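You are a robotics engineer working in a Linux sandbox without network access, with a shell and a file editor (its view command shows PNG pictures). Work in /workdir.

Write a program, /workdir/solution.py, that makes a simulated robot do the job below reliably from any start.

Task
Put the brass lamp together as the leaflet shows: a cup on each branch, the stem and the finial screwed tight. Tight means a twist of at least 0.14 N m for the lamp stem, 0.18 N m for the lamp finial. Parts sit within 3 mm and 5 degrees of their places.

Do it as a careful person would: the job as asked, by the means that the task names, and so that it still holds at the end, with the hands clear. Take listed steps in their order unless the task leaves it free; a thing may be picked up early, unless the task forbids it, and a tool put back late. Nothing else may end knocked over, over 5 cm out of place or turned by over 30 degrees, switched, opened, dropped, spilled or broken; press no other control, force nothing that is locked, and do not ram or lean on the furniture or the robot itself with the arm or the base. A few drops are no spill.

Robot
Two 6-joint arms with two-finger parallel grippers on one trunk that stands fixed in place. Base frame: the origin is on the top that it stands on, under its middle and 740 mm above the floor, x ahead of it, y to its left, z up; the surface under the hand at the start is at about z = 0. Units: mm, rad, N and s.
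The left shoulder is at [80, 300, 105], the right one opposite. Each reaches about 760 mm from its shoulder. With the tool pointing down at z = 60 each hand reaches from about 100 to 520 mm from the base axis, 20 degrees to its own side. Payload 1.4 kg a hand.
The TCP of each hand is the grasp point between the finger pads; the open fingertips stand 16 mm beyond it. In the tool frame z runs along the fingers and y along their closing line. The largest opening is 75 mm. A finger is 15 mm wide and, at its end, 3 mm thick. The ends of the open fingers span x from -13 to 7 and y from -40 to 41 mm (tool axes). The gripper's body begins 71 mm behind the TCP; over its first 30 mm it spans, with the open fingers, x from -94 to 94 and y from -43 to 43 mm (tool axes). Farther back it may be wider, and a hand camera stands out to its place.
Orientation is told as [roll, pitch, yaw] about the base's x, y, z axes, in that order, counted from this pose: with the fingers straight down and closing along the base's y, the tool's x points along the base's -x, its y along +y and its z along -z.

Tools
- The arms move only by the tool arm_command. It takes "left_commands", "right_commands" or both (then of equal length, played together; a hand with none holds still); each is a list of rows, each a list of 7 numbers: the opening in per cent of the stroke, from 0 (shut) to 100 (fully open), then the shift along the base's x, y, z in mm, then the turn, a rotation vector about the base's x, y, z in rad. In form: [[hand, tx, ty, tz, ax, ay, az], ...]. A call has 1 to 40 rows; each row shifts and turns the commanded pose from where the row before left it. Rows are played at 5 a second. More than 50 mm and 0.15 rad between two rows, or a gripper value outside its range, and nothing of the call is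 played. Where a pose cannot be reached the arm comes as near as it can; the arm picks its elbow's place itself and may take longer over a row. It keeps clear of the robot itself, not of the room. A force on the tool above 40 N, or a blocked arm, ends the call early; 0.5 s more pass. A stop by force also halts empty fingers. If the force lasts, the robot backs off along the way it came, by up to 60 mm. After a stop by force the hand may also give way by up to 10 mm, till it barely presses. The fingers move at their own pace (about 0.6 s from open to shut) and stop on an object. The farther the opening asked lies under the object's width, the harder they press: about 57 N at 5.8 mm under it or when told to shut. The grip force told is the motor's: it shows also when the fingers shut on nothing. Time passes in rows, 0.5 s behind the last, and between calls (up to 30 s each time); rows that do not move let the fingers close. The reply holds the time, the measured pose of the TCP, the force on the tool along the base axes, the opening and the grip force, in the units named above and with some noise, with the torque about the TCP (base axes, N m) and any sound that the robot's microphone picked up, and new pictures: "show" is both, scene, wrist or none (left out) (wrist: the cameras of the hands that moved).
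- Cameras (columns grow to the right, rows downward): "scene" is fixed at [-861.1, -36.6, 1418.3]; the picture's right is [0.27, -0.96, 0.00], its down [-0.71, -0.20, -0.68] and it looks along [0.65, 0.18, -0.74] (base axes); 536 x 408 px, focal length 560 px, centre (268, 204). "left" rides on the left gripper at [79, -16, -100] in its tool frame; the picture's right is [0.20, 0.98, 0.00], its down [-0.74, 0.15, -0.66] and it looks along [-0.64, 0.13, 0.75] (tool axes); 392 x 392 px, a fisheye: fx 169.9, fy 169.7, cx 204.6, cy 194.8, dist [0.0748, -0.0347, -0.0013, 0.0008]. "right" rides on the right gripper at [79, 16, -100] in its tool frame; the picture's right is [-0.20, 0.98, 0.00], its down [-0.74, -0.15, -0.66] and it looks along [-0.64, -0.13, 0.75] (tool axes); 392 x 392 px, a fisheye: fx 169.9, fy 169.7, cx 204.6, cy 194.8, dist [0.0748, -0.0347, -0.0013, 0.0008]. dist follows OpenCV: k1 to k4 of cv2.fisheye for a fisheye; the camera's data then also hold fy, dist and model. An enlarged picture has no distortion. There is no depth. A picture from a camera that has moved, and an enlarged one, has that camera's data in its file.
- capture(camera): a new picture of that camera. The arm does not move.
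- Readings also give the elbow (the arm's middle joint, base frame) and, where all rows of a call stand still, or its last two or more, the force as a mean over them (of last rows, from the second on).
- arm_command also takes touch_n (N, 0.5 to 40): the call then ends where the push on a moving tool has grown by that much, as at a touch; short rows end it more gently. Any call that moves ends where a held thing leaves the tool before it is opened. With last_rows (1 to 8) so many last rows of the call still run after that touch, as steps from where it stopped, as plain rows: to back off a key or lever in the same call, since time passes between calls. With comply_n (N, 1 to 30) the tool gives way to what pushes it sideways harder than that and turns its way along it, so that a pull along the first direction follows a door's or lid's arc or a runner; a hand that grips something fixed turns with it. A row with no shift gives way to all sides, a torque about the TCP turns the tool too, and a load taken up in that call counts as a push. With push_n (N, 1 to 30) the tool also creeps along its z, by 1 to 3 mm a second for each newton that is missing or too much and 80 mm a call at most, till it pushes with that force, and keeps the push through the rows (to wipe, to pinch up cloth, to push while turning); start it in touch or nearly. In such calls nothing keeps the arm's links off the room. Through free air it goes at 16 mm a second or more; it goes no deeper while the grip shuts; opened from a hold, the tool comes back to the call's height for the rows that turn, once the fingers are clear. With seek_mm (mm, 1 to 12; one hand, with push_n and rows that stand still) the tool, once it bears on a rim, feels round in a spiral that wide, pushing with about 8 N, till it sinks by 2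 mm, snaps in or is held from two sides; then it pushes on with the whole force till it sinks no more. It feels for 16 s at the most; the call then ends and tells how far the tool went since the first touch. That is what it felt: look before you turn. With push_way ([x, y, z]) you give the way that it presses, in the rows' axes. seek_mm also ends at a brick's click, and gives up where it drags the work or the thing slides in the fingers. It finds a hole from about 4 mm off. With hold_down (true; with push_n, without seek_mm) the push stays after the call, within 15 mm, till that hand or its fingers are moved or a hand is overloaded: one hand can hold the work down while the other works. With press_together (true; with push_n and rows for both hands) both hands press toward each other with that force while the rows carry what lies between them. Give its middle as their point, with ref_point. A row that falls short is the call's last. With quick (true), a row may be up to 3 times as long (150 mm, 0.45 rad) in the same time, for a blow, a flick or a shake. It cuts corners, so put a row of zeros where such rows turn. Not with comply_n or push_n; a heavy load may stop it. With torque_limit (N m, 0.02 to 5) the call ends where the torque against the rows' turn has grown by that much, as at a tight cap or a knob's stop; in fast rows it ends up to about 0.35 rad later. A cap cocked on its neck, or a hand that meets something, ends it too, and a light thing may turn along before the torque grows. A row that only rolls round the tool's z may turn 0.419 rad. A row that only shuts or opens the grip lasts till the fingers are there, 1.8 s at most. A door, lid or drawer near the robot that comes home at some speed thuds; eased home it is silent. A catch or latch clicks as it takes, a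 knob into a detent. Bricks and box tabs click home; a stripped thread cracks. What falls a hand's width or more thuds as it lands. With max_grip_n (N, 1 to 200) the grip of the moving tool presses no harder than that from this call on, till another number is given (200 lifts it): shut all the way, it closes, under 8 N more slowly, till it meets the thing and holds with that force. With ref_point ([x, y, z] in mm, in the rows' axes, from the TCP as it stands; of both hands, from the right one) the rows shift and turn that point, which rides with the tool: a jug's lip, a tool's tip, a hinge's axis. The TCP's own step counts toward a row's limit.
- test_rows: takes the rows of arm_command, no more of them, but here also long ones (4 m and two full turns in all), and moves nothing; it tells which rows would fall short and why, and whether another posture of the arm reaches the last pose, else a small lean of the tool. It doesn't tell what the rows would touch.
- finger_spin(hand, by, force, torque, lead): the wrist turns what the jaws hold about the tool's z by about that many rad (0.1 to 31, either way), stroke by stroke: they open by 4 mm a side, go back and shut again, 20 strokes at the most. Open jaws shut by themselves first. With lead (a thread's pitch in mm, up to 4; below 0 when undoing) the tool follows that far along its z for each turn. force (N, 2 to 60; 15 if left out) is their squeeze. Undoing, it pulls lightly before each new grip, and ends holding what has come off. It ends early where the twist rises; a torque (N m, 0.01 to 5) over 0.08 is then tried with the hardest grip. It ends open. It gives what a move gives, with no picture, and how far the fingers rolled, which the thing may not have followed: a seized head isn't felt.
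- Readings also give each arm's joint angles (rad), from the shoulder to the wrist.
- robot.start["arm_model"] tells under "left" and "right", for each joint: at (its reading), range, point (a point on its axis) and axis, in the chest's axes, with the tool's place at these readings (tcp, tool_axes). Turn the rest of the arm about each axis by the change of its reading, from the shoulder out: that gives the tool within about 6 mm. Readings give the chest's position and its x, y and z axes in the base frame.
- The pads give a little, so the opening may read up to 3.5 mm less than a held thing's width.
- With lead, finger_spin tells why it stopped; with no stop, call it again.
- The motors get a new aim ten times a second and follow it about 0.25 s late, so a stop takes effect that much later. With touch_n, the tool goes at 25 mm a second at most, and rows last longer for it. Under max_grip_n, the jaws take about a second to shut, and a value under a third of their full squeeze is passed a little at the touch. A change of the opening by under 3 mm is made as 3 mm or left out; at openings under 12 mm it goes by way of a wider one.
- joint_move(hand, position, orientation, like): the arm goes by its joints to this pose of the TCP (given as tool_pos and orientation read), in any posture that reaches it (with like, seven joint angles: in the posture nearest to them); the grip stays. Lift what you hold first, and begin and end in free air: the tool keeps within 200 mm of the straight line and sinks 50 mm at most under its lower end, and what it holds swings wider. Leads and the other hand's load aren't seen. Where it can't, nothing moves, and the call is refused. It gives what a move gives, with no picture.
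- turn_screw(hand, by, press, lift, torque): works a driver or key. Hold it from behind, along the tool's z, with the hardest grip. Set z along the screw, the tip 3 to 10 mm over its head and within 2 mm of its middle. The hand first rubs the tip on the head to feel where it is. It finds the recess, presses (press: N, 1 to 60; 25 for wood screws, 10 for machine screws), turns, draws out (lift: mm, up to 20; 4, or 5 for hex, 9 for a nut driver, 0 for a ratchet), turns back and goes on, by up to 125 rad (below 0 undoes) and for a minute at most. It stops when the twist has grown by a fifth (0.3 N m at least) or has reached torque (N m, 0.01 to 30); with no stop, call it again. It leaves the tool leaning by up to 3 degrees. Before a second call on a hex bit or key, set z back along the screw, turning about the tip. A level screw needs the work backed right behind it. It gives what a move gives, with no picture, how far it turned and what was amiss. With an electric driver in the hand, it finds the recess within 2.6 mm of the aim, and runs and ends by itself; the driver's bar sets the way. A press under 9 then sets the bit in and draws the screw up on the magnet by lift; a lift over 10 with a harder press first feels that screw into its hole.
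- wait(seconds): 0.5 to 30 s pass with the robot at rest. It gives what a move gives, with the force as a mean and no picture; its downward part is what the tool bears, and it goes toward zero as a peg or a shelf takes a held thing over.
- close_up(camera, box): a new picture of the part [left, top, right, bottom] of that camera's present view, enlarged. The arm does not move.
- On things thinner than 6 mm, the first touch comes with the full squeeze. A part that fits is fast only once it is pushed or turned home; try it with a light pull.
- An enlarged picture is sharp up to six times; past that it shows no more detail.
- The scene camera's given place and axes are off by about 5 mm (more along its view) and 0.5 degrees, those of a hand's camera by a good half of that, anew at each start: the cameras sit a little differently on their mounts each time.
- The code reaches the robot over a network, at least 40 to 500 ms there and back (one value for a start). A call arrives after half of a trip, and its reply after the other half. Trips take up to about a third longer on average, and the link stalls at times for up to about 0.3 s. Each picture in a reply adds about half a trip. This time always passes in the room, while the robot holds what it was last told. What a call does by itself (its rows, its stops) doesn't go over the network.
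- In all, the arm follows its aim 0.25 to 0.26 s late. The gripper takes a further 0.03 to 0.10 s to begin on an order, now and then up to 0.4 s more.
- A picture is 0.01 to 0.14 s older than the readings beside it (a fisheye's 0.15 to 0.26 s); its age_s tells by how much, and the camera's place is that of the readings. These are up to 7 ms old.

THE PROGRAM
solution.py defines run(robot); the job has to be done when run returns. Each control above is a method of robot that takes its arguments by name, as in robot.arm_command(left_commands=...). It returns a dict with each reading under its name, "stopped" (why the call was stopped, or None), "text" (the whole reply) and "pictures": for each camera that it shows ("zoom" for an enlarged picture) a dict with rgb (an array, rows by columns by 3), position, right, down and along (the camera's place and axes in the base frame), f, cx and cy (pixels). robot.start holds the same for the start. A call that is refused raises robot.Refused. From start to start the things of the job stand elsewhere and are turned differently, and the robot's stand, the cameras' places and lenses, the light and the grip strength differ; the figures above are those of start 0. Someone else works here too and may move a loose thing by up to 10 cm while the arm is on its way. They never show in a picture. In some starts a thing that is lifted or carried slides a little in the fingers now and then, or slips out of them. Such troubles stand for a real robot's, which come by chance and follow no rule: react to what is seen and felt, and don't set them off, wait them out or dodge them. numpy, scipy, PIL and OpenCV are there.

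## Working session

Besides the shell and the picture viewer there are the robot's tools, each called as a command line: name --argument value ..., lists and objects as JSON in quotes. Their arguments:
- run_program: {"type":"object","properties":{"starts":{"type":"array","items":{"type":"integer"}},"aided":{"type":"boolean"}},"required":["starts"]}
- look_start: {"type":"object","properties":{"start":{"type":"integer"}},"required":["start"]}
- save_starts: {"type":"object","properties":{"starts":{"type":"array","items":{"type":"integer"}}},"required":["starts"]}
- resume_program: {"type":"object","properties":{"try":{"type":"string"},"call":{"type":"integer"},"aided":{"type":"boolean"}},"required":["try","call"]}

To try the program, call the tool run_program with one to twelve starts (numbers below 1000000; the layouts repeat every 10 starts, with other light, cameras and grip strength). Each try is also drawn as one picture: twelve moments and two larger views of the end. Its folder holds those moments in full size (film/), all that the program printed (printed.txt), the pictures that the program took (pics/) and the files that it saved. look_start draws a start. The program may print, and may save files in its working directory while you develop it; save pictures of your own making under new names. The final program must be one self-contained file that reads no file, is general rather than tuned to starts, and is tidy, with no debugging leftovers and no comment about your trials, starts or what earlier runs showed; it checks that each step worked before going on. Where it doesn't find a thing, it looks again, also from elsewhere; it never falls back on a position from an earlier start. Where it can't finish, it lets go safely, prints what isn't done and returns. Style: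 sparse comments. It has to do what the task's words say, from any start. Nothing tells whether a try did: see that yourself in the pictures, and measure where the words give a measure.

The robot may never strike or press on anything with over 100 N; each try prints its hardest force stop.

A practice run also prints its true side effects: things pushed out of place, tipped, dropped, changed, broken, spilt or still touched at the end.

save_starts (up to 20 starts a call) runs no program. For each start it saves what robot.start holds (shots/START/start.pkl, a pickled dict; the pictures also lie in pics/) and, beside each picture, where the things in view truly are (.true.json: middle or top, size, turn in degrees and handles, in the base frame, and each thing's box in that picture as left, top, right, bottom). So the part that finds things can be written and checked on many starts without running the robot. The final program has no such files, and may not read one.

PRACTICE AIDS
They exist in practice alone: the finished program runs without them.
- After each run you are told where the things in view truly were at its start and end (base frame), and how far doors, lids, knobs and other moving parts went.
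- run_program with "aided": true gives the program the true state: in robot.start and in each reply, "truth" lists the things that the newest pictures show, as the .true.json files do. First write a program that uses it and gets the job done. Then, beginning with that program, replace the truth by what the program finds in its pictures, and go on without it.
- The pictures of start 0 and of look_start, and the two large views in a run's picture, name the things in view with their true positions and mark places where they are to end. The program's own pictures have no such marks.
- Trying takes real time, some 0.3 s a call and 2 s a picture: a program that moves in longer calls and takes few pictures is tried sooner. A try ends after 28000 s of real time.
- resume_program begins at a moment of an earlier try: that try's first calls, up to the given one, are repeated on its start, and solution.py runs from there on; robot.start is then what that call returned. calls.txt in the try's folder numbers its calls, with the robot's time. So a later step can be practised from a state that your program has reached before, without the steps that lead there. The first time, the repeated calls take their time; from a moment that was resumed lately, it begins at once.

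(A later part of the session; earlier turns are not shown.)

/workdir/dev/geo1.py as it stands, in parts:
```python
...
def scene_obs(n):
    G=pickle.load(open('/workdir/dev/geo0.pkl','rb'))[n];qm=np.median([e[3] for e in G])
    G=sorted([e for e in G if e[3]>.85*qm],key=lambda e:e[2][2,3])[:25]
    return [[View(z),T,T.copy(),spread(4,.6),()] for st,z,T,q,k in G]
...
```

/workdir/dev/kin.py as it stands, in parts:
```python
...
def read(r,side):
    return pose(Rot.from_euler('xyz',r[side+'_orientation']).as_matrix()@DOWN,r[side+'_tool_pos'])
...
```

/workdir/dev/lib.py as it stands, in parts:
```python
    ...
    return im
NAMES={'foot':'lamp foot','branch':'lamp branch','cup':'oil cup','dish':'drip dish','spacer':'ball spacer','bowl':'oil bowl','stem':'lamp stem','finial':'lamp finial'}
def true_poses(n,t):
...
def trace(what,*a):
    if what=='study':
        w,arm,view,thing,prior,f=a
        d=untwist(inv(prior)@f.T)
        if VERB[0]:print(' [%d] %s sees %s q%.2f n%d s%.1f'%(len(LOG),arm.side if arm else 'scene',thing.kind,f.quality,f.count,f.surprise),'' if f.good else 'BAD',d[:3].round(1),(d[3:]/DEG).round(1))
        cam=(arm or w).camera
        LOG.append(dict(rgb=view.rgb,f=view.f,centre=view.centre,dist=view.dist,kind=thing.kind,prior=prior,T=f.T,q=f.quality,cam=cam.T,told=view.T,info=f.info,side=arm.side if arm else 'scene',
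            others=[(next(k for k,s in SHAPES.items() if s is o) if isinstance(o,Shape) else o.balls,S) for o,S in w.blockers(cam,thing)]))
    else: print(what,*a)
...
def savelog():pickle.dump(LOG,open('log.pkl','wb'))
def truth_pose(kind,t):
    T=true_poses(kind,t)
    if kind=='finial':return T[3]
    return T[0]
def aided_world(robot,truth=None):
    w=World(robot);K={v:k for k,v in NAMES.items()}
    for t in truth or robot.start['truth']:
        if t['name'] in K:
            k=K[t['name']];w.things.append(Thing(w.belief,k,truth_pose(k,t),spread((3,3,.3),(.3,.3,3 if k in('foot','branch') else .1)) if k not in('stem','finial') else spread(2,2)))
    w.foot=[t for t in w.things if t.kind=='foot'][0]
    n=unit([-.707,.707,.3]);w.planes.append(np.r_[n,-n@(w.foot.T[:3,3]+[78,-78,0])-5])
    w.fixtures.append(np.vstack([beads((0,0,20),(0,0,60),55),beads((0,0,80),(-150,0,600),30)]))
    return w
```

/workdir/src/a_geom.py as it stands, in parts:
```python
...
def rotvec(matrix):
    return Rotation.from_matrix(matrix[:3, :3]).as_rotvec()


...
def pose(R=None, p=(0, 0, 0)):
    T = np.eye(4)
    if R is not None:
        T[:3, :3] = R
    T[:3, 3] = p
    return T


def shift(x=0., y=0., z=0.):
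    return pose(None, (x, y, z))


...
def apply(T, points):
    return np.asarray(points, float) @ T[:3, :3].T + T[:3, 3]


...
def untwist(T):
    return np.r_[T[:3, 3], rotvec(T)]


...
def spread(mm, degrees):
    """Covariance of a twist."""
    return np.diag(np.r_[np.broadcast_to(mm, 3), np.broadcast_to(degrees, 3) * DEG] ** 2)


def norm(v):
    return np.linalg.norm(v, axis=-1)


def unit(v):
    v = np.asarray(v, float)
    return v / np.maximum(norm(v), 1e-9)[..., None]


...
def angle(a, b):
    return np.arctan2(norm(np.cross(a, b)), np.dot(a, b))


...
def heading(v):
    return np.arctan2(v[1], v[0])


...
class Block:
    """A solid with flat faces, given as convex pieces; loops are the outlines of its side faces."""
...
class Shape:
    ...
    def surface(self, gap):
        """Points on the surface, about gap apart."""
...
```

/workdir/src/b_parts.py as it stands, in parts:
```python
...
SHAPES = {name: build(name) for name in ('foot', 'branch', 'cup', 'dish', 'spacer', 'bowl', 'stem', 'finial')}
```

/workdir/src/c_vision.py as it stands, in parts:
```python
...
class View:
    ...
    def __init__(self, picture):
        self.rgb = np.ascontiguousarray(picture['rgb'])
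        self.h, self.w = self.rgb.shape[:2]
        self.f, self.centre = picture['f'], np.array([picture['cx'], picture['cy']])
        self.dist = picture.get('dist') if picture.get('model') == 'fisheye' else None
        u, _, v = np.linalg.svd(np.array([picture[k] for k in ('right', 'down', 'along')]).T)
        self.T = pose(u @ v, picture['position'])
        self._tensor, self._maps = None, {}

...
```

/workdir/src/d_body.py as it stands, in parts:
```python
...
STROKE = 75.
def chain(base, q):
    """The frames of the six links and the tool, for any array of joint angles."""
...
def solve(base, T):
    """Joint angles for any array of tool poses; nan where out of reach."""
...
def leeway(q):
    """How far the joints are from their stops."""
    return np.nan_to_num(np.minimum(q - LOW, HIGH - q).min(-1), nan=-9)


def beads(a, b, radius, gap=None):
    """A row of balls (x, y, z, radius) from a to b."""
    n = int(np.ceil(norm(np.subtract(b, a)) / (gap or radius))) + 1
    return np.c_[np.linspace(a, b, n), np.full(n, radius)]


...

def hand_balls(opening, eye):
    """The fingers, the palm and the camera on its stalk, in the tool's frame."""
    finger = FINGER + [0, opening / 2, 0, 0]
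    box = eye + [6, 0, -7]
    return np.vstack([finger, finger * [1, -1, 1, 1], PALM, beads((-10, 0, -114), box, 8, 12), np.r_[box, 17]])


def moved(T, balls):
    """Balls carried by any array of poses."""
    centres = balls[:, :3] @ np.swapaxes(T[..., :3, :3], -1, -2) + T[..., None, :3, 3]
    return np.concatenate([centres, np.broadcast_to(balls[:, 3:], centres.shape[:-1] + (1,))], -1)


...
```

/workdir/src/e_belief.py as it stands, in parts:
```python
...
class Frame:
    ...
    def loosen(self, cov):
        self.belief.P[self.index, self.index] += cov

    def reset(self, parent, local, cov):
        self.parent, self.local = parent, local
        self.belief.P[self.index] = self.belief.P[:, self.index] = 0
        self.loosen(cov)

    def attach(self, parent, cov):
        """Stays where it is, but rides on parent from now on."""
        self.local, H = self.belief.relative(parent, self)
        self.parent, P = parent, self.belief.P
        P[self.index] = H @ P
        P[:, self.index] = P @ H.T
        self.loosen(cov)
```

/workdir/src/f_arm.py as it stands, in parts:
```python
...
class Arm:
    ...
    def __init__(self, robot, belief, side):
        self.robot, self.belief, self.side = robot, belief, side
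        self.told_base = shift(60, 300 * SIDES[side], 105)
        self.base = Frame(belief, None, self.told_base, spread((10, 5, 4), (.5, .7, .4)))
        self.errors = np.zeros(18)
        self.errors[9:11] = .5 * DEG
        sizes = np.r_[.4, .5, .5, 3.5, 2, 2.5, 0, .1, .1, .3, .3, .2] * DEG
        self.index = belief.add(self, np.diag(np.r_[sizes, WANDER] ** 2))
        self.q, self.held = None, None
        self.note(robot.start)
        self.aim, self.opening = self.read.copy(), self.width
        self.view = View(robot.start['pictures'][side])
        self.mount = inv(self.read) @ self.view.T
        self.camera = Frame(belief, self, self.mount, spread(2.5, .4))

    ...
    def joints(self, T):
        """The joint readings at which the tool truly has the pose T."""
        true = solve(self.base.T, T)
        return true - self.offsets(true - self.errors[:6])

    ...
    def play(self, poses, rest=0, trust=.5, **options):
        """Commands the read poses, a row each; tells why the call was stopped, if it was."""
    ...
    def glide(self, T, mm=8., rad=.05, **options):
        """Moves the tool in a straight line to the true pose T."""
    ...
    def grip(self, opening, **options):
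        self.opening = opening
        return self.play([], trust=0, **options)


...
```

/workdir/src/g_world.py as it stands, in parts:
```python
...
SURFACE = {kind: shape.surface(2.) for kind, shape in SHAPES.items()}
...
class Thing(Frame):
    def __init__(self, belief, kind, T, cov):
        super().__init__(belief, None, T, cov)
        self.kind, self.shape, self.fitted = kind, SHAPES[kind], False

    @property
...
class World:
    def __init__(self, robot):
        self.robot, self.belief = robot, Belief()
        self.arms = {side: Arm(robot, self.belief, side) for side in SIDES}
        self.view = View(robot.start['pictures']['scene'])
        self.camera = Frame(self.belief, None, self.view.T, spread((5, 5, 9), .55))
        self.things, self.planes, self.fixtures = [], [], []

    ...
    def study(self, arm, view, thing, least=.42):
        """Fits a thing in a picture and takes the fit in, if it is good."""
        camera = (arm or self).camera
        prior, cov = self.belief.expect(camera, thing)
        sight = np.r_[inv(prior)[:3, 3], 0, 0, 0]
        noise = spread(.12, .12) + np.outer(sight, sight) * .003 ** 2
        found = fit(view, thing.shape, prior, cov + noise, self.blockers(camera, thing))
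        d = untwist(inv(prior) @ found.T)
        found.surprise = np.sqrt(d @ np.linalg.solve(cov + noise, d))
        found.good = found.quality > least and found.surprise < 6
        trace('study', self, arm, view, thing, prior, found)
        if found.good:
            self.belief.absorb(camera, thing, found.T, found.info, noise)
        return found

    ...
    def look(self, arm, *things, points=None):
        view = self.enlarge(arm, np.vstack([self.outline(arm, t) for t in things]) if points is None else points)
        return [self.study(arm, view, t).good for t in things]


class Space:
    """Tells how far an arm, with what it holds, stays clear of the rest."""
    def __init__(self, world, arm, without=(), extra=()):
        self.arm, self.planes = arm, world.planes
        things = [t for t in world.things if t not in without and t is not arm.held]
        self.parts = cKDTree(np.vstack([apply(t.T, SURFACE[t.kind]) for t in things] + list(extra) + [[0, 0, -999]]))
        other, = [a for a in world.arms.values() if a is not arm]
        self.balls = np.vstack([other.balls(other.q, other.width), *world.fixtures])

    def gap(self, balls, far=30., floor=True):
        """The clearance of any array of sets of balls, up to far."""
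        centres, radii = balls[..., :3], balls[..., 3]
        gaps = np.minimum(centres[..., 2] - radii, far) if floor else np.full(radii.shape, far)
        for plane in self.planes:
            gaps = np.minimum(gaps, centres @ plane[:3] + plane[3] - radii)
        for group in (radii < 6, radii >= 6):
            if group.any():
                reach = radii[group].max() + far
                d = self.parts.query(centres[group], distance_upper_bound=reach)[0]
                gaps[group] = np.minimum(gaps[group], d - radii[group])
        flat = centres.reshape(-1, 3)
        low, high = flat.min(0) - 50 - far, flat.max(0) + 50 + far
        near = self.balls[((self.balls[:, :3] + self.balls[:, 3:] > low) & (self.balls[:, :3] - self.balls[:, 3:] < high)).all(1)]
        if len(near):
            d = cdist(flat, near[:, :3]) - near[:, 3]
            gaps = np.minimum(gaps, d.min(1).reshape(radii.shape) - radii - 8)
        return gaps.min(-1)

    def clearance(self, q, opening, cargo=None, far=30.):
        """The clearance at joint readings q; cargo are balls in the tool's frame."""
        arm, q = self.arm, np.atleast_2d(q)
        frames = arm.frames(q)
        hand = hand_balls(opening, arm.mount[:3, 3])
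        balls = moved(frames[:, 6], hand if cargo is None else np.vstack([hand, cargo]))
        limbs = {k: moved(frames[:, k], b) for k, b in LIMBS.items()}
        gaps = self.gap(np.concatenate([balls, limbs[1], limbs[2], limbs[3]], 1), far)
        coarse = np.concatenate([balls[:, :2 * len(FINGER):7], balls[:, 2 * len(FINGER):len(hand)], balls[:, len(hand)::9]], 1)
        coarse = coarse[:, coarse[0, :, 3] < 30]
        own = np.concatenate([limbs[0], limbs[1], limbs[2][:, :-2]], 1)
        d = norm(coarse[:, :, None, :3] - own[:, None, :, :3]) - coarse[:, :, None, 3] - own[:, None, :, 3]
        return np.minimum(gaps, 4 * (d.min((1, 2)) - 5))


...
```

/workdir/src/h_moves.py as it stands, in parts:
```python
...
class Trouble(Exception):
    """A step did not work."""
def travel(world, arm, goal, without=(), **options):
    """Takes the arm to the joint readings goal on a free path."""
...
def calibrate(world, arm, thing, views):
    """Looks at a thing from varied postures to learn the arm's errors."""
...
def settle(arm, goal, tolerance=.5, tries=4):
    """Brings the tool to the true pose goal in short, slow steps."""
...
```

View /workdir/view/a.png

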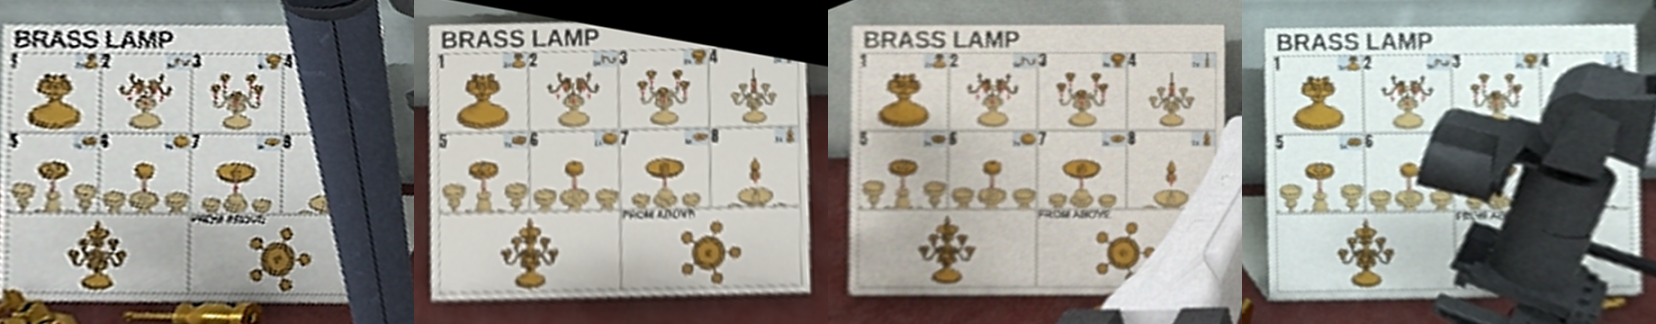

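```bash
cd /workdir
python - <<'EOF'
s=open('/workdir/dev/lib.py').read()
a=s.index("    n=unit([-.707");b=s.index("    return w")
s=s[:a]+'''    LEAF={(394,198):(462.8,59.9,-44,190),(344,216):(478.5,88.4,-46.8,200)}
    f=tuple(int(v) for v in [t for t in robot.start['truth'] if t['name']=='lamp foot'][0]['centre'][:2])
    x,y,a,back=min(LEAF.items(),key=lambda e:norm(np.subtract(e[0],f)))[1]
    T=pose(rz(a*DEG),(x,y,0));w.planes.append(np.r_[-T[:3,0],T[:3,0]@T[:3,3]+back])
    w.props.append(apply(T,LEAFLET.surface(6.)))
'''+s[b:]
open('/workdir/dev/lib.py','w').write(s)
s=open('/workdir/src/g_world.py').read()
s=s.replace("self.things, self.planes, self.fixtures = [], [], []","self.things, self.planes, self.props = [], [], []")
s=s.replace("+ list(extra) + [[0, 0, -999]]))","+ list(extra) + [[0, 0, -999]]))\n        self.props = cKDTree(np.vstack(world.props + [[0, 0, -999]]))")
s=s.replace("*world.fixtures])","MAST])")
s=s.replace("np.minimum(centres[..., 2] - radii, far) if floor else np.full(radii.shape, far)","np.minimum(centres[..., 2] - radii + 1.5, far)").replace(", far=30., floor=True):",", far=30.):")
s=s.replace('''                d = self.parts.query(centres[group], distance_upper_bound=reach)[0]
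                gaps[group] = np.minimum(gaps[group], d - radii[group])
''','''                for tree, doubt in ((self.parts, 0), (self.props, 4)):
                    d = tree.query(centres[group], distance_upper_bound=reach + doubt)[0]
                    gaps[group] = np.minimum(gaps[group], d - radii[group] - doubt)
''').replace("* .003 ** 2","* (.003 if arm else .006) ** 2")
open('/workdir/src/g_world.py','w').write(s)
s=open('/workdir/src/d_body.py').read()
s=s.replace("\n\n\ndef hand_balls","\nMAST = np.vstack([beads((0, 0, 10), (-5, 0, 50), 56), beads((-5, 0, 85), (-155, 0, 560), 30, 24)])\n\n\ndef hand_balls")
open('/workdir/src/d_body.py','w').write(s)
s=open('/workdir/src/f_arm.py').read()
s=s.replace("np.r_[.4, .5, .5, 3.5, 2, 2.5, 0, .1, .1, .3, .3, .2]","np.r_[.4, .6, .6, 3.5, 2, 2.5, 0, .25, .2, .3, .35, .2]")
open('/workdir/src/f_arm.py','w').write(s)
open('/workdir/src/b_parts.py','a').write('''

LEAFLET = Shape(Block([[(0, 0), (0, 5), (150, 266), (170, 0)]], width=420))
''')
EOF
cat > src/i_grasps.py <<'EOF'
# ---------------------------------------------------------------- choosing grasps

# where a part may be pinched: point, closing line, width, merit
PINCHES = dict(
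    branch=[((0, 0, 39), EY, 5.6, 6), ((21, 0, 39), EY, 5.6, 2), ((76.3, 0, 27), EY, 5.6, -2), ((76.3, 0, 26), EX, 7.4, -2),
            ((0, 0, 20), EX, 13.7, -2), ((21, 0, 39.3), EZ, 7.4, -2), ((59, 0, 11.8), EZ, 7.3, -2)],
    cup=[((0, 0, 28.5), EY, 45.5, 4)],
    dish=[((0, 0, 6), EY, 59, 4)],
    spacer=[((0, 0, 11), EY, 35.6, 4)],
    bowl=[((0, 0, 16), EY, 22, 4)],
    stem=[((0, 0, 46), EY, 29, 4), ((0, 0, 74), EY, 27.8, 0), ((0, 0, 6), EY, 32, -4)],
    finial=[((0, 0, 8), EY, 26, 4), ((0, 0, 32), EY, 23.6, 1)],
)
# where on the pads: point in the tool's frame, merit
PADS = (((1, 0, 4), 2), ((3, 0, 9), 1), ((4.5, 0, 12.5), -1))
SPINS = np.array([pose(rz(a)) for a in np.arange(0, 360, 10) * DEG])
PLAY = 16.


class Grasps:
    """The tool's poses in a part's frame that pinch it."""

    def __init__(self, kind):
        rows, tree = [], cKDTree(SURFACE[kind])
        for point, closing, width, merit in PINCHES[kind]:
            balls = hand_balls(width + 7, np.array([79, 0, -100]))
            across = np.roll(closing, 1)
            for line in (closing, -closing) if kind == 'branch' else (closing,):
                for a in np.arange(0, 360, 10) * DEG:
                    ahead = rot(line * a) @ across
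                    R = np.c_[np.cross(line, ahead), line, ahead]
                    for pad, bonus in PADS:
                        G = pose(R, point - R @ pad)
                        b = moved(G, balls)
                        if (tree.query(b[:, :3], distance_upper_bound=40)[0] - b[:, 3]).min() > 2.5:
                            shown = 1.5 * (R[:, 0] @ (SHAPES[kind].middle - point) > 15)
                            rows.append((G, width, merit + bonus + shown))
        self.G, self.width, self.merit = map(np.array, zip(*rows))
        self.spins = np.eye(4)[None] if kind == 'branch' else SPINS


GRASPS = {kind: Grasps(kind) for kind in PINCHES}


def upright(T):
    """The same pose of a round part, with its y axis level."""
    side = np.cross(EZ, T[:3, 2])
    y = unit(side) if norm(side) > .3 else unit(np.cross(T[:3, 2], EX))
    return pose(np.c_[np.cross(y, T[:3, 2]), y, T[:3, 2]], T[:3, 3])


def backed(T, distance):
    """Tool poses drawn back from a part, between straight up and along the fingers."""
    up = EZ - T[..., :3, 1] * T[..., 2:3, 1]
    B = T.copy()
    B[..., :3, 3] += distance * unit(.8 * up - T[..., :3, 2])
    return B


def raised(T, height):
    return shift(z=height) @ T


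class Stop:
    """The ways an arm can hold a part at one pose: coming with open fingers and lifting it by rise."""

    def __init__(self, space, kind, T, rise, G=None, width=None):
        self.space, self.arm, self.kind, self.rise = space, space.arm, kind, rise
        grasps = GRASPS[kind]
        self.G, self.width = (grasps.G, grasps.width) if G is None else (G[None], np.array([width]))
        self.T = (T if kind == 'branch' else upright(T)) @ grasps.spins
        tools = self.T @ self.G[:, None]
        self.q = np.full(tools.shape[:2] + (3, 6), np.nan)
        may = (leeway(solve(self.arm.base.T, tools)) > -.15) & (tools[..., 2, 3] > 2)
        self.q[may] = self.arm.joints(np.stack([tools[may], backed(tools[may], 30), raised(tools[may], rise)], 1))
        room = leeway(self.q).min(-1)
        level = np.abs(tools[..., 2, 1])
        self.hope = np.where(room > .045, 16 * np.minimum(room, .25) - 8 * level - 1.5 * np.abs(self.q[..., 0, 4] - 1.57)
                             - .6 * np.abs(self.q[..., 0, 5]), -np.inf)
        self.known = {}

    def gap(self, g, s):
        if (g, s) not in self.known:
            opening = min(self.width[g] + PLAY, STROKE)
            gap = self.space.clearance(self.q[g, s, :1], opening, far=10)[0]
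            if gap > 2.5:
                gap = min(gap, self.space.clearance(self.q[g, s, 1:], opening, far=10).min())
            self.known[g, s] = gap
        return self.known[g, s]

    def best(self, g):
        """The score and the spin that suit grasp g best."""
        top, spin = -np.inf, None
        for s in np.argsort(-self.hope[g]):
            if self.hope[g, s] + 7 <= top + .5 or self.hope[g, s] == -np.inf:
                break
            gap = self.gap(g, s)
            if gap > 2.5 and self.hope[g, s] + .7 * gap > top:
                top, spin = self.hope[g, s] + .7 * gap, s
        return top, spin

    def tool(self, g, s):
        return self.T[s] @ self.G[g]


def match(first, second, merit):
    """The best grasp that serves at both stops: its score, its number and the two spins."""
    hope = merit + first.hope.max(1) + second.hope.max(1)
    top = (-np.inf, None, None, None)
    for g in np.argsort(-hope):
        if hope[g] + 14 <= top[0] + 1 or hope[g] == -np.inf:
            break
        a, i = first.best(g)
        if i is not None:
            b, j = second.best(g)
            if merit[g] + a + b > top[0]:
                top = (merit[g] + a + b, g, i, j)
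    return top
EOF
cat > src/j_handle.py <<'EOF'
# ---------------------------------------------------------------- picking up and fitting

class Seat:
    """Where a part goes: on host at local, entered from depth above."""

    def __init__(self, kind, host, local, depth):
        self.kind, self.host, self.local, self.depth, self.part = kind, host, local, depth, None

    @property
    def T(self):
        return self.host.T @ self.local

    def offset(self, thing):
        """A part's sideways offset, its height and its tilt (with its turn, for a branch)."""
        D = inv(self.T) @ thing.T
        mouth = D[:3, 3] + D[:3, 2] * max(self.depth - D[2, 3], 0)
        return norm(mouth[:2]), D[2, 3], norm(rotvec(D)) if self.kind == 'branch' else angle(D[:3, 2], EZ)


def spun_to(thing, T):
    """The pose of a part that looks the same as its present one and is nearest to T."""
    if thing.kind == 'branch':
        return thing.T
    x = thing.T[:3, :3].T @ T[:3, 0]
    return thing.T @ pose(rz(heading(x)))


def pick(world, arm, thing, part, G, width):
    """Pinches a thing that was planned at the pose part with the grasp G, and lifts it."""
    def goal():
        return spun_to(thing, part) @ G

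    arm.opening = min(width + PLAY, STROKE)
    travel(world, arm, arm.joints(backed(goal(), 30)))
    if not world.look(arm, thing)[0]:
        raise Trouble('not where it was')
    arm.glide(backed(goal(), 12), rest=1)
    world.look(arm, thing)
    arm.glide(goal(), mm=4)
    settle(arm, goal(), .9, 2)
    arm.grip(0, rest=3)
    trace('gripped', thing.kind, arm.width, arm.squeeze)
    thing.attach(arm, spread(1., 2.5))
    arm.held = thing
    arm.glide(raised(arm.T, 25), mm=6, rest=1)
    world.look(arm, thing)
    trace('in hand', untwist(inv(arm.T @ inv(G)) @ spun_to(thing, arm.T @ inv(G))) / [1, 1, 1, DEG, DEG, DEG], arm.width, arm.force)


def over(seat, thing, part, height):
    """The tool's pose that holds the thing at a height over its seat, turned like part."""
    T = seat.T @ shift(z=height)
    if thing.kind != 'branch':
        T = T @ pose(rz(heading(T[:3, :3].T @ part[:3, 0])))
    return T


def line_up(world, arm, thing, seat, tool):
    """Brings the held thing to the mouth of its seat; returns the tool's pose by height."""
    def goal(height):
        return over(seat, thing, tool @ thing.local, height) @ inv(thing.local)

    travel(world, arm, arm.joints(goal(seat.depth + 16)))
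    thing.loosen(spread(.3, 1.))
    world.look(arm, thing)
    world.look(arm, seat.host)
    mouth = apply(seat.T, 22 * np.r_[np.eye(3), -np.eye(3)] + [0, 0, seat.depth])
    for height in (5, 3):
        settle(arm, goal(seat.depth + height), .8, 2)
        points = np.vstack([mouth, apply(thing.T, thing.shape.hull)])
        world.look(None, thing, seat.host, points=points)
        world.look(arm, thing, seat.host, points=points)
    settle(arm, goal(seat.depth + 2), .45)
    trace('lined up', seat.offset(thing))
    return goal


def lower(arm, thing, seat, goal, heights):
    for height in heights:
        stopped = arm.glide(goal(height), mm=1.5 if height > seat.depth - 8 else 3, trust=0, rest=1)
        trace('lowered', height, stopped, np.round(seat.offset(thing), 2), arm.force, arm.torque)
        if stopped or seat.offset(thing)[1] > max(height, 0) + 3:
            return False
    return True


def let_go(arm, thing, parent, width):
    arm.grip(min(width + PLAY - 4, STROKE), rest=2)
    arm.held = None
    thing.attach(parent, spread(.8, 1.5))
    arm.glide(backed(arm.T, 30), rest=1)
EOF
cat > dev/exp.py <<'EOF'
from lib import *
def say(r):return [l for l in r['text'].split('\n') if not l.startswith(('left','right','chest','time'))]
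def setup(robot):
    w=aided_world(robot);a=w.arms['left']
    w.look(None,w.foot);a.glide(shift(0,0,25)@a.T,mm=20);calibrate(w,a,w.foot,10)
    return w,a
def plan(w,a,kinds,seats):
    best=None
    for t in w.things:
        if t.kind==kinds and not t.fitted:
            A=Stop(Space(w,a),t.kind,t.T,25)
            for s in seats:
                if s.part:continue
                B=Stop(Space(w,a,[t]),t.kind,s.T,s.depth+16);m=match(A,B,GRASPS[t.kind].merit)
                if best is None or m[0]>best[0][0]:best=(m,t,s,A,B)
    return best
def put(w,a,kind,seats,release=True):
    t0=time.time();(sc,g,i,j),t,s,A,B=plan(w,a,kind,seats)
    print('==',kind,t.middle,sc,time.time()-t0)
    if g is None:return
    print('q',A.q[g,i,0],B.q[g,j,0],'G',inv(A.G[g])[:3,3],B.tool(g,j)[:3,2])
    pick(w,a,t,A.T[i],A.G[g],A.width[g]);goal=line_up(w,a,t,s,B.tool(g,j))
    s.part=t;t.fitted=True
    if not release:return t,s,goal,A.G[g],A.width[g]
    lower(a,t,s,goal,[s.depth-6,2,-1.5]);print(say(a.reply))
    let_go(a,t,s.host,A.width[g]);w.look(a,t);w.look(None,t);print('final',np.round(s.offset(t),2))
    return t
EOF
cat > solution.py <<'EOF'
import sys
sys.path.insert(0,'/workdir/dev')
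from exp import *
def run(robot):
  try:job(robot)
  finally:savelog()
def job(robot):
    w,a=setup(robot);foot=w.foot
    seats=[Seat('branch',foot,pose(rz(k*72*DEG))@shift(30,0,87),20) for k in range(5)]
    bs=[put(w,a,'branch',seats) for _ in range(2)]
    seats=[Seat('cup',b,shift(76.3,0,37.1),12.1) for b in bs if b]
    for _ in seats:put(w,a,'cup',seats)
    if robot.start['pictures']['scene']['position'][2]>720:return
EOF
cd dev; cat > t.py <<'EOF'
from exp import *
for st in (8,1):
    class R:start=pickle.load(open(f'../runs/007_start{st}/log.pkl','rb'))[0][1]
    w=aided_world(R);a=w.arms['left'];foot=w.foot
    print({k:len(g.G) for k,g in GRASPS.items()})
    seats={'branch':[Seat('branch',foot,pose(rz(k*72*DEG))@shift(30,0,87),20) for k in range(5)],'cup':[Seat('cup',foot,pose(rz(k*72*DEG))@shift(106,0,124),12) for k in range(5)]}
    for k,z,d in (('stem',109,10),('dish',185,63),('spacer',195,53),('bowl',217,31),('finial',239,9)):seats[k]=[Seat(k,foot,shift(0,0,z),d)]
    for t in w.things:
        if t.kind=='foot':continue
        t0=time.time();A=Stop(Space(w,a),t.kind,t.T,25);o=[]
        for s in seats[t.kind]:
            B=Stop(Space(w,a,[t]),t.kind,s.T,s.depth+16);m=match(A,B,GRASPS[t.kind].merit);o.append(m[0])
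        print(t.kind,t.middle,np.round(o,1),'%.2f'%(time.time()-t0),m[1] and B.tool(m[1],m[3])[:3,2],'pick',max(A.best(g)[0] for g in range(len(A.G))))
EOF
time OMP_NUM_THREADS=1 python t.py
```

```text
{'branch': 590, 'cup': 108, 'dish': 108, 'spacer': 108, 'bowl': 23, 'stem': 256, 'finial': 216}
branch [652. 345.  21.] [-inf -inf -inf -inf -inf] 0.16 None pick -inf
cup [192. 261.  16.] [26.3 26.3 26.4 26.4 26.4] 0.20 [ 0.34  0.   -0.94] pick 9.903679601111136
branch [373. 353.  21.] [27.4 27.1 26.4 -inf 25.8] 0.14 [ 0.07  0.16 -0.98] pick 9.206220001973946
cup [-34. 148.  16.] [26.4 26.5 26.5 26.5 26.5] 0.19 [ 0.34  0.   -0.94] pick 9.906150819430312
branch [449. 302.  21.] [-inf -inf 24.6 26.3 23.7] 0.12 [ 0.07  0.16 -0.98] pick 9.390470201166988
cup [140. -12.  16.] [26.9 27.  27.  27.  27. ] 0.16 [ 0.34  0.   -0.94] pick 10.134261432285324
branch [615. 607.  21.] [-inf -inf -inf -inf -inf] 0.10 None pick -inf
cup [162. 131.  16.] [26.8 26.9 26.9 26.9 26.9] 0.19 [ 0.34  0.   -0.94] pick 10.013755119337537
branch [180. 377.  21.] [26.7 25.8 27.4 26.3 25.8] 0.14 [ 0.14  0.31 -0.94] pick 8.99347046597173
cup [ 197. -104.   16.] [26.9 27.  27.  27.  27. ] 0.18 [ 0.34  0.   -0.94] pick 10.050417044997562
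dish [518. 270.   5.] [20.2] 0.60 [ 0.6  -0.22 -0.77] pick 6.548213847176417
spacer [281. 307.  11.] [23.3] 0.25 [ 0.6  -0.22 -0.77] pick 9.701376932568811
bowl [276.  57.  11.] [22.5] 0.24 [ 0.6  -0.22 -0.77] pick 8.907134210546154
stem [386.  38.  14.] [20.9] 0.29 [ 0.72  0.6  -0.34] pick 8.8803042136271
finial [274. 435.  13.] [23.7] 0.11 [ 0.81 -0.3  -0.5 ] pick 9.214113635513833
{'branch': 590, 'cup': 108, 'dish': 108, 'spacer': 108, 'bowl': 23, 'stem': 256, 'finial': 216}
branch [422. 603.  21.] [26.2 -inf -inf -inf 27.1] 0.14 [ 0.27 -0.21 -0.94] pick 9.530974447989545
cup [-80. 120.  16.] [26.8 26.9 26.9 26.9 26.9] 0.19 [ 0.47 -0.17 -0.87] pick 9.970566939272643
branch [532. 228.  21.] [-inf 26.9 28.  -inf -inf] 0.14 None pick 9.188930752890673
cup [207. 312.  16.] [26.1 26.5 26.4 26.4 26.2] 0.18 [ 0.47 -0.17 -0.87] pick 10.03294581524611
branch [293. 430.  21.] [-inf 27.1 28.2 -inf -inf] 0.13 None pick 9.486910104869889
cup [  84. -128.   16.] [26.5 26.9 26.8 26.8 26.6] 0.28 [ 0.47 -0.17 -0.87] pick 9.920359191649545
branch [497. 686.  21.] [21.9 -inf -inf -inf 23.2] 0.11 [ 0.75 -0.57 -0.34] pick 6.5499268648168805
cup [223. 172.  16.] [26.7 27.  26.9 26.9 26.8] 0.22 [ 0.47 -0.17 -0.87] pick 10.099449345695989
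branch [690. 283.  21.] [25.1 -inf -inf -inf 26.3] 0.11 [ 0.69 -0.52 -0.5 ] pick 8.013856648886696
dish [146. 224.   5.] [16.3] 0.64 [ 0.47 -0.17 -0.87] pick 6.493035851246186
spacer [351. 328.  11.] [23.2] 0.27 [ 0.6  -0.22 -0.77] pick 9.709739378917874
bowl [255. -11.  11.] [22.5] 0.37 [ 0.72 -0.26 -0.64] pick 8.885873777451708
stem [431.  76.  14.] [23.1] 0.13 [0.98 0.17 0.  ] pick 8.96696117086629
finial [674. 535.  13.] [-inf] 0.47 None pick -inf
real	0m25.009s
user	0m24.886s
sys	0m0.060s
```

```bash
cd /workdir; cat >> dev/exp.py <<'EOF'
def arc(B,g):
    ok=[B.hope[g,s]>-np.inf and B.gap(g,s)>2.5 for s in range(36)];best=(0,0)
    for s in range(36):
        n=0
        while n<36 and ok[(s-n)%36]:n+=1
        best=max(best,(n,s))
    return best
def sweep(a,T,axis,ang,dz=0,step=.1,**kw):
    n=int(np.ceil(abs(ang)/step));Ts=np.array([axis@pose(rz(ang*k/n),(0,0,dz*k/n))@inv(axis)@T for k in range(1,n+1)])
    return a.play(chain(a.told_base,a.joints(Ts))[:,6],**kw)
def start_screw(w,a,kind,s):
    t=[t for t in w.things if t.kind==kind][0]
    A=Stop(Space(w,a),kind,t.T,25);B=Stop(Space(w,a,[t]),kind,s.T,s.depth+16)
    hope=GRASPS[kind].merit+A.hope.max(1)+B.hope.max(1)+(B.hope>-np.inf).sum(1)*.5;c=[]
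    for g in np.argsort(-hope)[:40]:
        if hope[g]==-np.inf:break
        sc,i=A.best(g)
        if i is not None:n,j=arc(B,g);c.append((sc+GRASPS[kind].merit[g]+min(n,13)*.8,g,i,j,n))
    sc,g,i,j,n=max(c);print(kind,sc,n,inv(A.G[g])[:3,3],A.G[g][:3,3],B.tool(g,j)[:3,2],A.tool(g,i)[:3,2])
    pick(w,a,t,A.T[i],A.G[g],A.width[g]);goal=line_up(w,a,t,s,B.tool(g,j));t.fitted=True;s.part=t
    return t,goal,A.width[g],min(n-1,13)*10*DEG
EOF
cat > solution.py <<'EOF'
import sys
sys.path.insert(0,'/workdir/dev')
from exp import *
def run(robot):
  try:job(robot)
  finally:savelog()
def job(robot):
    w,a=setup(robot);foot=w.foot
    seats=[Seat('branch',foot,pose(rz(k*72*DEG))@shift(30,0,87),20) for k in range(5)]
    bs=[put(w,a,'branch',seats) for _ in range(2)]
    seats=[Seat('cup',b,shift(76.3,0,37.1),12.1) for b in bs if b]
    for _ in seats:put(w,a,'cup',seats)
    s=Seat('stem',foot,shift(0,0,109),10)
    t,goal,width,span=start_screw(w,a,'stem',s)
    for h in (9,7,5,3,1):
        a.glide(goal(h),mm=1.5,trust=0,rest=2);print(h,np.round(s.offset(t),2),a.force,a.torque,say(a.reply))
        if s.offset(t)[1]>h+1.5:break
    T0=goal(h);h=s.offset(t)[1]
    for k in range(14):
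        st=sweep(a,T0,s.T,-span,trust=0,rest=2,torque_limit=.3);print('stroke',k,st,np.round(s.offset(t),2),a.force,a.torque,a.width,say(a.reply))
        T1=a.T.copy();a.grip(width+12,rest=2);a.held=None;t.attach(foot,spread(.8,1))
        T0=shift(0,0,0)@T0
        turned=heading((inv(s.T)@T1@inv(T0)@s.T)[:3,0]);print('turned',turned/DEG)
        sweep(a,T1,s.T,-turned,step=.14,rest=1)
        w.look(a,t);w.look(None,t,foot);print('seen',np.round(s.offset(t),2),foot.T[:3,3],heading(foot.T[:3,0])/DEG,[(x['centre'],x['yaw'],x['tilt']) for x in robot.capture(camera='scene')['truth'] if x['name'] in('lamp stem','lamp foot')])
        if st:break
        h=s.offset(t)[1];T0=s.T@shift(0,0,h)@inv(s.T)@(Tb:=goal0 if k else (goal0:=None)) if 0 else T0
        D=inv(s.T)@T0
        if k==0:G=inv(pose(None,(0,0,0)))@D;G[2,3]-=0;zref=D[2,3]-(inv(s.T)@T0@inv(T0)@s.T)[2,3]
        settle(a,T0,.6,2);a.grip(0,rest=3);t.attach(a,spread(.3,.5));a.held=t
EOF
```

```text
(no output)
```

run_program --starts '[8]' --aided true

```text
start 8: the program crashed; ended at 128 s after 82 calls; force stops 0; side effects: none; picture: runs/009_start8/film.png
truly, at the start (base frame, mm): lamp foot middle [344.0, 216.0, 60.0], turned 137.0 degrees; lamp branch middle [652.0, 345.0, 21.0], turned 66.0 degrees; oil cup middle [192.0, 261.0, 16.0], turned -113.0 degrees; lamp branch middle [373.0, 353.0, 21.0], turned 132.0 degrees; oil cup middle [-34.0, 148.0, 16.0], turned -26.0 degrees; lamp branch middle [449.0, 302.0, 21.0], turned 39.0 degrees; oil cup middle [140.0, -12.0, 16.0], turned 55.0 degrees; lamp branch middle [615.0, 607.0, 21.0], turned -64.0 degrees; oil cup middle [162.0, 131.0, 16.0], turned 170.0 degrees; lamp branch middle [180.0, 377.0, 21.0], turned 114.0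 degrees; oil cup middle [197.0, -104.0, 16.0], turned -78.0 degrees; drip dish middle [518.0, 270.0, 5.0], turned 71.0 degrees; ball spacer middle [281.0, 307.0, 11.0], turned -102.0 degrees; oil bowl middle [276.0, 57.0, 11.0], turned 51.0 degrees; lamp stem middle [386.0, 38.0, 14.0], turned -122.0 degrees; lamp finial middle [274.0, 435.0, 13.0], turned -2.0 degrees
truly, at the end (base frame, mm): lamp foot middle [344.0, 216.0, 60.0], turned 137.0 degrees; lamp branch middle [652.0, 345.0, 21.0], turned 66.0 degrees; oil cup middle [192.0, 261.0, 16.0], turned -113.0 degrees; lamp branch middle [293.0, 265.0, 112.0], turned 137.0 degrees; lamp branch middle [414.0, 208.0, 112.0], turned -7.0 degrees; oil cup middle [114.0, -95.0, 16.0], turned 52.0 degrees; lamp branch middle [615.0, 607.0, 21.0], turned -64.0 degrees; oil cup middle [162.0, 131.0, 16.0], turned 170.0 degrees; lamp branch middle [180.0, 377.0, 21.0], turned 114.0 degrees; oil cup middle [197.0, -104.0, 16.0], turned -78.0 degrees; drip dish middle [518.0, 270.0, 5.0], turned 71.0 degrees; ball spacer middle [281.0, 307.0, 11.0], turned -102.0 degrees; oil bowl middle [276.0, 57.0, 11.0], turned 51.0 degrees; lamp stem middle [386.0, 38.0, 14.0], turned -122.0 degrees; lamp finial middle [274.0, 435.0, 13.0], turned -2.0 degrees; furniture polish can middle [205.0, -403.0, 98.0], turned -135.0 degrees
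ees branch q0.70 n300 s2.1  [-1.6  1.1 -2. ] [ 0.1 -0.   0.2]
 [27] left sees branch q0.68 n292 s3.0  [ 0.3 -0.5 -1.1] [ 0.1 -0.  -0.1]
gripped branch 5.3 49.5
 [28] left sees branch q0.68 n101 s0.9  [ 0.5 -0.6 -0.6] [ 0.3 -0.4 -0. ]
in hand [ 0.3  -0.11 -0.13  0.2  -0.33  0.1 ] 5.3 [-0.9  0.5 -1.9]
 [29] left sees branch q0.68 n100 s0.6  [ 0.2  0.2 -0.1] [ 0.3  0.  -0.2]
 [30] left sees foot q0.71 n839 s2.5  [-0.6  1.4 -0.2] [0.1 0.1 0.1]
 [31] scene sees branch q0.66 n297 s2.8  [-1.4 -4.2 -1.8] [-0.2  0.4  0. ]
 [32] scene sees foot q0.68 n490 s0.6  [ 0.4 -0.7  0.6] [ 0. -0. -0.]
 [33] left sees branch q0.63 n102 s0.6  [ 0.1  0.  -0.1] [ 0.1 -0.  -0. ]
 [34] left sees foot q0.70 n347 s1.5  [0.3 0.1 0. ] [-0.   0.1  0.1]
 [35] scene sees branch q0.67 n296 s1.5  [ 0.2 -1.4 -0.6] [-0.1  0.  -0.1]
 [36] scene sees foot q0.68 n485 s0.5  [ 0.5 -0.9  0.8] [ 0. -0.  0.]
 [37] left sees branch q0.65 n101 s0.5  [ 0.1  0.  -0.1] [ 0.  -0.1 -0. ]
 [38] left sees foot q0.69 n342 s0.9  [0.1 0.  0.2] [-0.   0.1  0. ]
lined up (np.float64(0.48486793318018545), np.float64(22.01718839980468), np.float64(0.0038196237355133207))
lowered 14 None [ 0.31 14.86  0.  ] [ 1.4  0.1 -0.2] [-0.04  0.02 -0.02]
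lowered 2 None [0.48 3.24 0.  ] [ 0.1 -0.9  0.4] [ 0.02 -0.01  0.01]
lowered -1.5 None [0.15 0.29 0.  ] [-0.2 -0.5 -0.2] [-0.01  0.01 -0.01]
[]
 [39] left sees branch q0.64 n205 s1.4  [0.5 0.4 0. ] [-0.1  1.8  0.1]
 [40] scene sees branch q0.70 n299 s1.2  [ 0.  -4.2 -2.1] [-0.1 -0.  -0. ]
final [0.5  0.4  0.03]
== cup [140. -12.  16.] 26.936045401731107 0.580773115158081
q [-1.38  0.07  2.1   0.53  1.57  0.01] [-0.25  0.31  1.32  1.1   1.59  0.1 ] G [10.75  0.   30.78] [ 0.31 -0.07 -0.95]
 [41] left sees cup q0.05 n251 s4.9 BAD [-15.7  -4.    2.9] [-0.1  0.5  0.1]
Traceback (most recent call last):
  File "solution.py", line 5, in run
    try:job(robot)
        ~~~^^^^^^^
  File "solution.py", line 12, in job
    for _ in seats:put(w,a,'cup',seats)
                   ~~~^^^^^^^^^^^^^^^^^
  File "/workdir/dev/exp.py", line 22, in put
    pick(w,a,t,A.T[i],A.G[g],A.width[g]);goal=line_up(w,a,t,s,B.tool(g,j))
    ~~~~^^^^^^^^^^^^^^^^^^^^^^^^^^^^^^^^
  File "/workdir/src/j_handle.py", line 36, in pick
    raise Trouble('not where it was')
lib.Trouble: not where it was
```

```bash
cd /workdir; python - <<'EOF'
s=open('/workdir/src/g_world.py').read()
s=s.replace('''        self.kind, self.shape, self.fitted = kind, SHAPES[kind], False
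''','''        self.kind, self.fitted = kind, False

    @property
    def shape(self):
        return SHAPES[self.kind]
''')
open('/workdir/src/g_world.py','w').write(s)
s=open('/workdir/dev/exp.py').read()
s=s.replace('''    pick(w,a,t,A.T[i],A.G[g],A.width[g]);goal=line_up(w,a,t,s,B.tool(g,j))
    s.part=t''','''    try:pick(w,a,t,A.T[i],A.G[g],A.width[g])
    except Trouble as e:
        print(e);refind(w,t);return put(w,a,kind,seats)
    goal=line_up(w,a,t,s,B.tool(g,j))
    s.part=t''')
s+='''
def refind(w,t):
    tr=[x for c in ('scene','left') for x in w.robot.capture(camera=c)['truth'] if x['name']==NAMES[t.kind] and all(norm(o.middle-x['centre'])>12 for o in w.things if o is not t)]
    x=min(tr,key=lambda x:norm(t.middle-x['centre']));t.reset(None,truth_pose(t.kind,x),spread((3,3,1),2));print('refound',x['centre'])
'''
open('/workdir/dev/exp.py','w').write(s)
open('/workdir/dev/lib.py','a').write('''
class Proxy:
    def __init__(s):s.r=None;s.n=0
    def __reduce__(s):return 'ROBOT'
    def __getattr__(s,k):
        v=getattr(s.r,k)
        if k in('start','Refused'):return v
        def f(**kw):
            r=v(**kw);s.n+=1;return r
        return f
ROBOT=Proxy()
def wrap_robot(r,n=0):ROBOT.r=r;ROBOT.n=n;return ROBOT
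def checkpoint(o):
    pickle.dump(o,open('ck%d.pkl'%ROBOT.n,'wb'));print('checkpoint',ROBOT.n)
def restore(r,run,n):
    wrap_robot(r,n);return pickle.load(open('/workdir/runs/%s/ck%d.pkl'%(run,n),'rb'))
VERB[0]=0
''')
s=open('/workdir/dev/lib.py').read()
s=s.replace("if VERB[0]:print(","if VERB[0] or not f.good or f.surprise>4:print(")
open('/workdir/dev/lib.py','w').write(s)
EOF
cat > solution.py <<'EOF'
import sys
sys.path.insert(0,'/workdir/dev')
from exp import *
def run(robot):
  try:job(wrap_robot(robot))
  finally:savelog()
def job(robot):
    w,a=setup(robot);foot=w.foot
    seats=[Seat('branch',foot,pose(rz(k*72*DEG))@shift(30,0,87),20) for k in range(5)]
    bs=[put(w,a,'branch',seats) for _ in range(2)]
    seats=[Seat('cup',b,shift(76.3,0,37.1),12.1) for b in bs if b]
    for _ in seats:put(w,a,'cup',seats)
    s=Seat('stem',foot,shift(0,0,109),10)
    checkpoint((w,s))
    t,goal,width,span=start_screw(w,a,'stem',s)
    checkpoint((w,s,t,goal(0),width,span))
    for h in (9,7,5,3,1):
        a.glide(goal(h),mm=1.5,trust=0,rest=2);print(h,np.round(s.offset(t),2),a.force,a.torque,say(a.reply))
        if s.offset(t)[1]>h+1.5:break
    T0=goal(h)
    for k in range(14):
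        st=sweep(a,T0,s.T,-span,trust=0,rest=2,torque_limit=.3);print('stroke',k,st,np.round(s.offset(t),2),a.force,a.torque,a.width,say(a.reply))
        T1=a.T.copy();a.grip(width+12,rest=2);a.held=None;t.attach(foot,spread(.8,1))
        turned=heading((inv(s.T)@T1@inv(T0)@s.T)[:3,0])
        sweep(a,T1,s.T,-turned,step=.14,rest=1)
        w.look(a,t);w.look(None,t,foot);print('seen',round(turned/DEG),np.round(s.offset(t),2),foot.T[:3,3],round(heading(foot.T[:3,0])/DEG,1),[(x['centre'],x['yaw'],x['tilt']) for x in robot.capture(camera='scene')['truth'] if x['name'] in('lamp stem','lamp foot')])
        if st:break
        settle(a,T0,.6,2);a.grip(0,rest=3);t.attach(a,spread(.3,.5));a.held=t
    checkpoint((w,s,t,T0,width,span))
EOF
```

```text
(no output)
```

run_program --starts '[8]' --aided true

```text
start 8: the program crashed; ended at 239 s after 170 calls; force stops 0; side effects: lp stem is still touched; picture: runs/010_start8/film.png
truly, at the start (base frame, mm): lamp foot middle [344.0, 216.0, 60.0], turned 137.0 degrees; lamp branch middle [652.0, 345.0, 21.0], turned 66.0 degrees; oil cup middle [192.0, 261.0, 16.0], turned -113.0 degrees; lamp branch middle [373.0, 353.0, 21.0], turned 132.0 degrees; oil cup middle [-34.0, 148.0, 16.0], turned -26.0 degrees; lamp branch middle [449.0, 302.0, 21.0], turned 39.0 degrees; oil cup middle [140.0, -12.0, 16.0], turned 55.0 degrees; lamp branch middle [615.0, 607.0, 21.0], turned -64.0 degrees; oil cup middle [162.0, 131.0, 16.0], turned 170.0 degrees; lamp branch middle [180.0, 377.0, 21.0], turned 114.0 degrees; oil cup middle [197.0, -104.0, 16.0], turned -78.0 degrees; drip dish middle [518.0, 270.0, 5.0], turned 71.0 degrees; ball spacer middle [281.0, 307.0, 11.0], turned -102.0 degrees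; oil bowl middle [276.0, 57.0, 11.0], turned 51.0 degrees; lamp stem middle [386.0, 38.0, 14.0], turned -122.0 degrees; lamp finial middle [274.0, 435.0, 13.0], turned -2.0 degrees
truly, at the end (base frame, mm): lamp foot middle [343.0, 215.0, 60.0], turned 136.0 degrees; lamp branch middle [652.0, 345.0, 21.0], turned 66.0 degrees; oil cup middle [192.0, 261.0, 16.0], turned -113.0 degrees; lamp branch middle [292.0, 264.0, 112.0], turned 136.0 degrees; lamp branch middle [412.0, 206.0, 112.0], turned -8.0 degrees; oil cup middle [449.0, 202.0, 138.0], turned 124.0 degrees; lamp branch middle [615.0, 607.0, 21.0], turned -64.0 degrees; oil cup middle [162.0, 131.0, 16.0], turned 170.0 degrees; lamp branch middle [180.0, 377.0, 21.0], turned 114.0 degrees; oil cup middle [265.0, 290.0, 138.0], turned -9.0 degrees; drip dish middle [518.0, 270.0, 5.0], turned 71.0 degrees; ball spacer middle [281.0, 307.0, 11.0], turned -102.0 degrees; oil bowl middle [276.0, 57.0, 11.0], turned 51.0 degrees; lamp stem middle [342.0, 215.0, 182.0], turned -161.0 degrees; lamp finial middle [274.0, 435.0, 13.0], turned -2.0 degrees; furniture polish can middle [205.0, -403.0, 98.0], turned -135.0 degrees
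.05 -0.  ] 43.3 [-0.4 -0.5 -2.6]
 [61] scene sees cup q0.64 n170 s4.4  [2.3 5.  1.5] [-0.1  0.3 -0. ]
lined up (np.float64(0.31250152904183426), np.float64(14.89168049960972), np.float64(0.0027048715128350246))
lowered 6.1 None [0.31 7.68 0.  ] [1.3 0.  0.8] [0.05 0.04 0.04]
lowered 2 None [0.35 3.74 0.  ] [ 0.3 -0.9  0.9] [-0.04  0.02  0.05]
lowered -1.5 None [0.3  0.07 0.  ] [ 0.8 -0.4  0.9] [0.   0.01 0.  ]
[]
final [ 0.29 -0.11  0.01]
checkpoint 137
stem 14.474295638921776 2 [-42.3    0.    16.99] [ 9.38  0.   44.61] [ 0.75  0.63 -0.17] [ 0.11  0.18 -0.98]
gripped stem 28.5 50.2
in hand [ 1.5  -0.75  0.15  0.11 -0.21 -0.  ] 28.5 [ 0.2 -0.2 -3.5]
 [75] left sees foot q0.63 n195 s5.5  [ 2.6 -2.4  1.8] [0.2 0.  0.5]
 [76] scene sees stem q0.72 n312 s5.0  [ 0.4 -0.8 -2. ] [0.3 1.6 0.2]
lined up (np.float64(0.7206379372379607), np.float64(12.088100622873952), np.float64(0.004224630288009616))
checkpoint 162
9 [0.04 9.29 0.  ] [-0.52 -0.69 -3.49] [0.01 0.12 0.05] []
7 [0.45 7.98 0.  ] [-0.04 -0.43 -2.3 ] [-0.01  0.09  0.05] []
5 [0.27 5.85 0.01] [-0.3  -0.19 -1.81] [-0.03  0.09  0.03] []
3 [0.59 3.13 0.  ] [-0.07  2.94 -3.64] [0.04 0.07 0.01] []
1 [0.38 3.13 0.  ] [-0.18 -0.46 -0.16] [-0.17  0.25  0.08] []
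stroke 0 None [ 1.67 16.5   0.34] [-5.06 -7.09  3.84] [-1.29 -0.58  0.04] 29.3 []
Traceback (most recent call last):
  File "solution.py", line 5, in run
    try:job(wrap_robot(robot))
        ~~~^^^^^^^^^^^^^^^^^^^
  File "solution.py", line 25, in job
    sweep(a,T1,s.T,-turned,step=.14,rest=1)
    ~~~~~^^^^^^^^^^^^^^^^^^^^^^^^^^^^^^^^^^
  File "/workdir/dev/exp.py", line 40, in sweep
    return a.play(chain(a.told_base,a.joints(Ts))[:,6],**kw)
           ~~~~~~^^^^^^^^^^^^^^^^^^^^^^^^^^^^^^^^^^^^^^^^^^^
  File "/workdir/src/f_arm.py", line 96, in play
    self.reply = self.robot.arm_command(**{self.side + '_commands': rows}, **options)
                 ~~~~~~~~~~~~~~~~~~~~~~^^^^^^^^^^^^^^^^^^^^^^^^^^^^^^^^^^^^^^^^^^^^^^
  File "/workdir/dev/lib.py", line 63, in f
    r=v(**kw);s.n+=1;return r
Refused: row 1 steps farther than a row can; nothing moved
```

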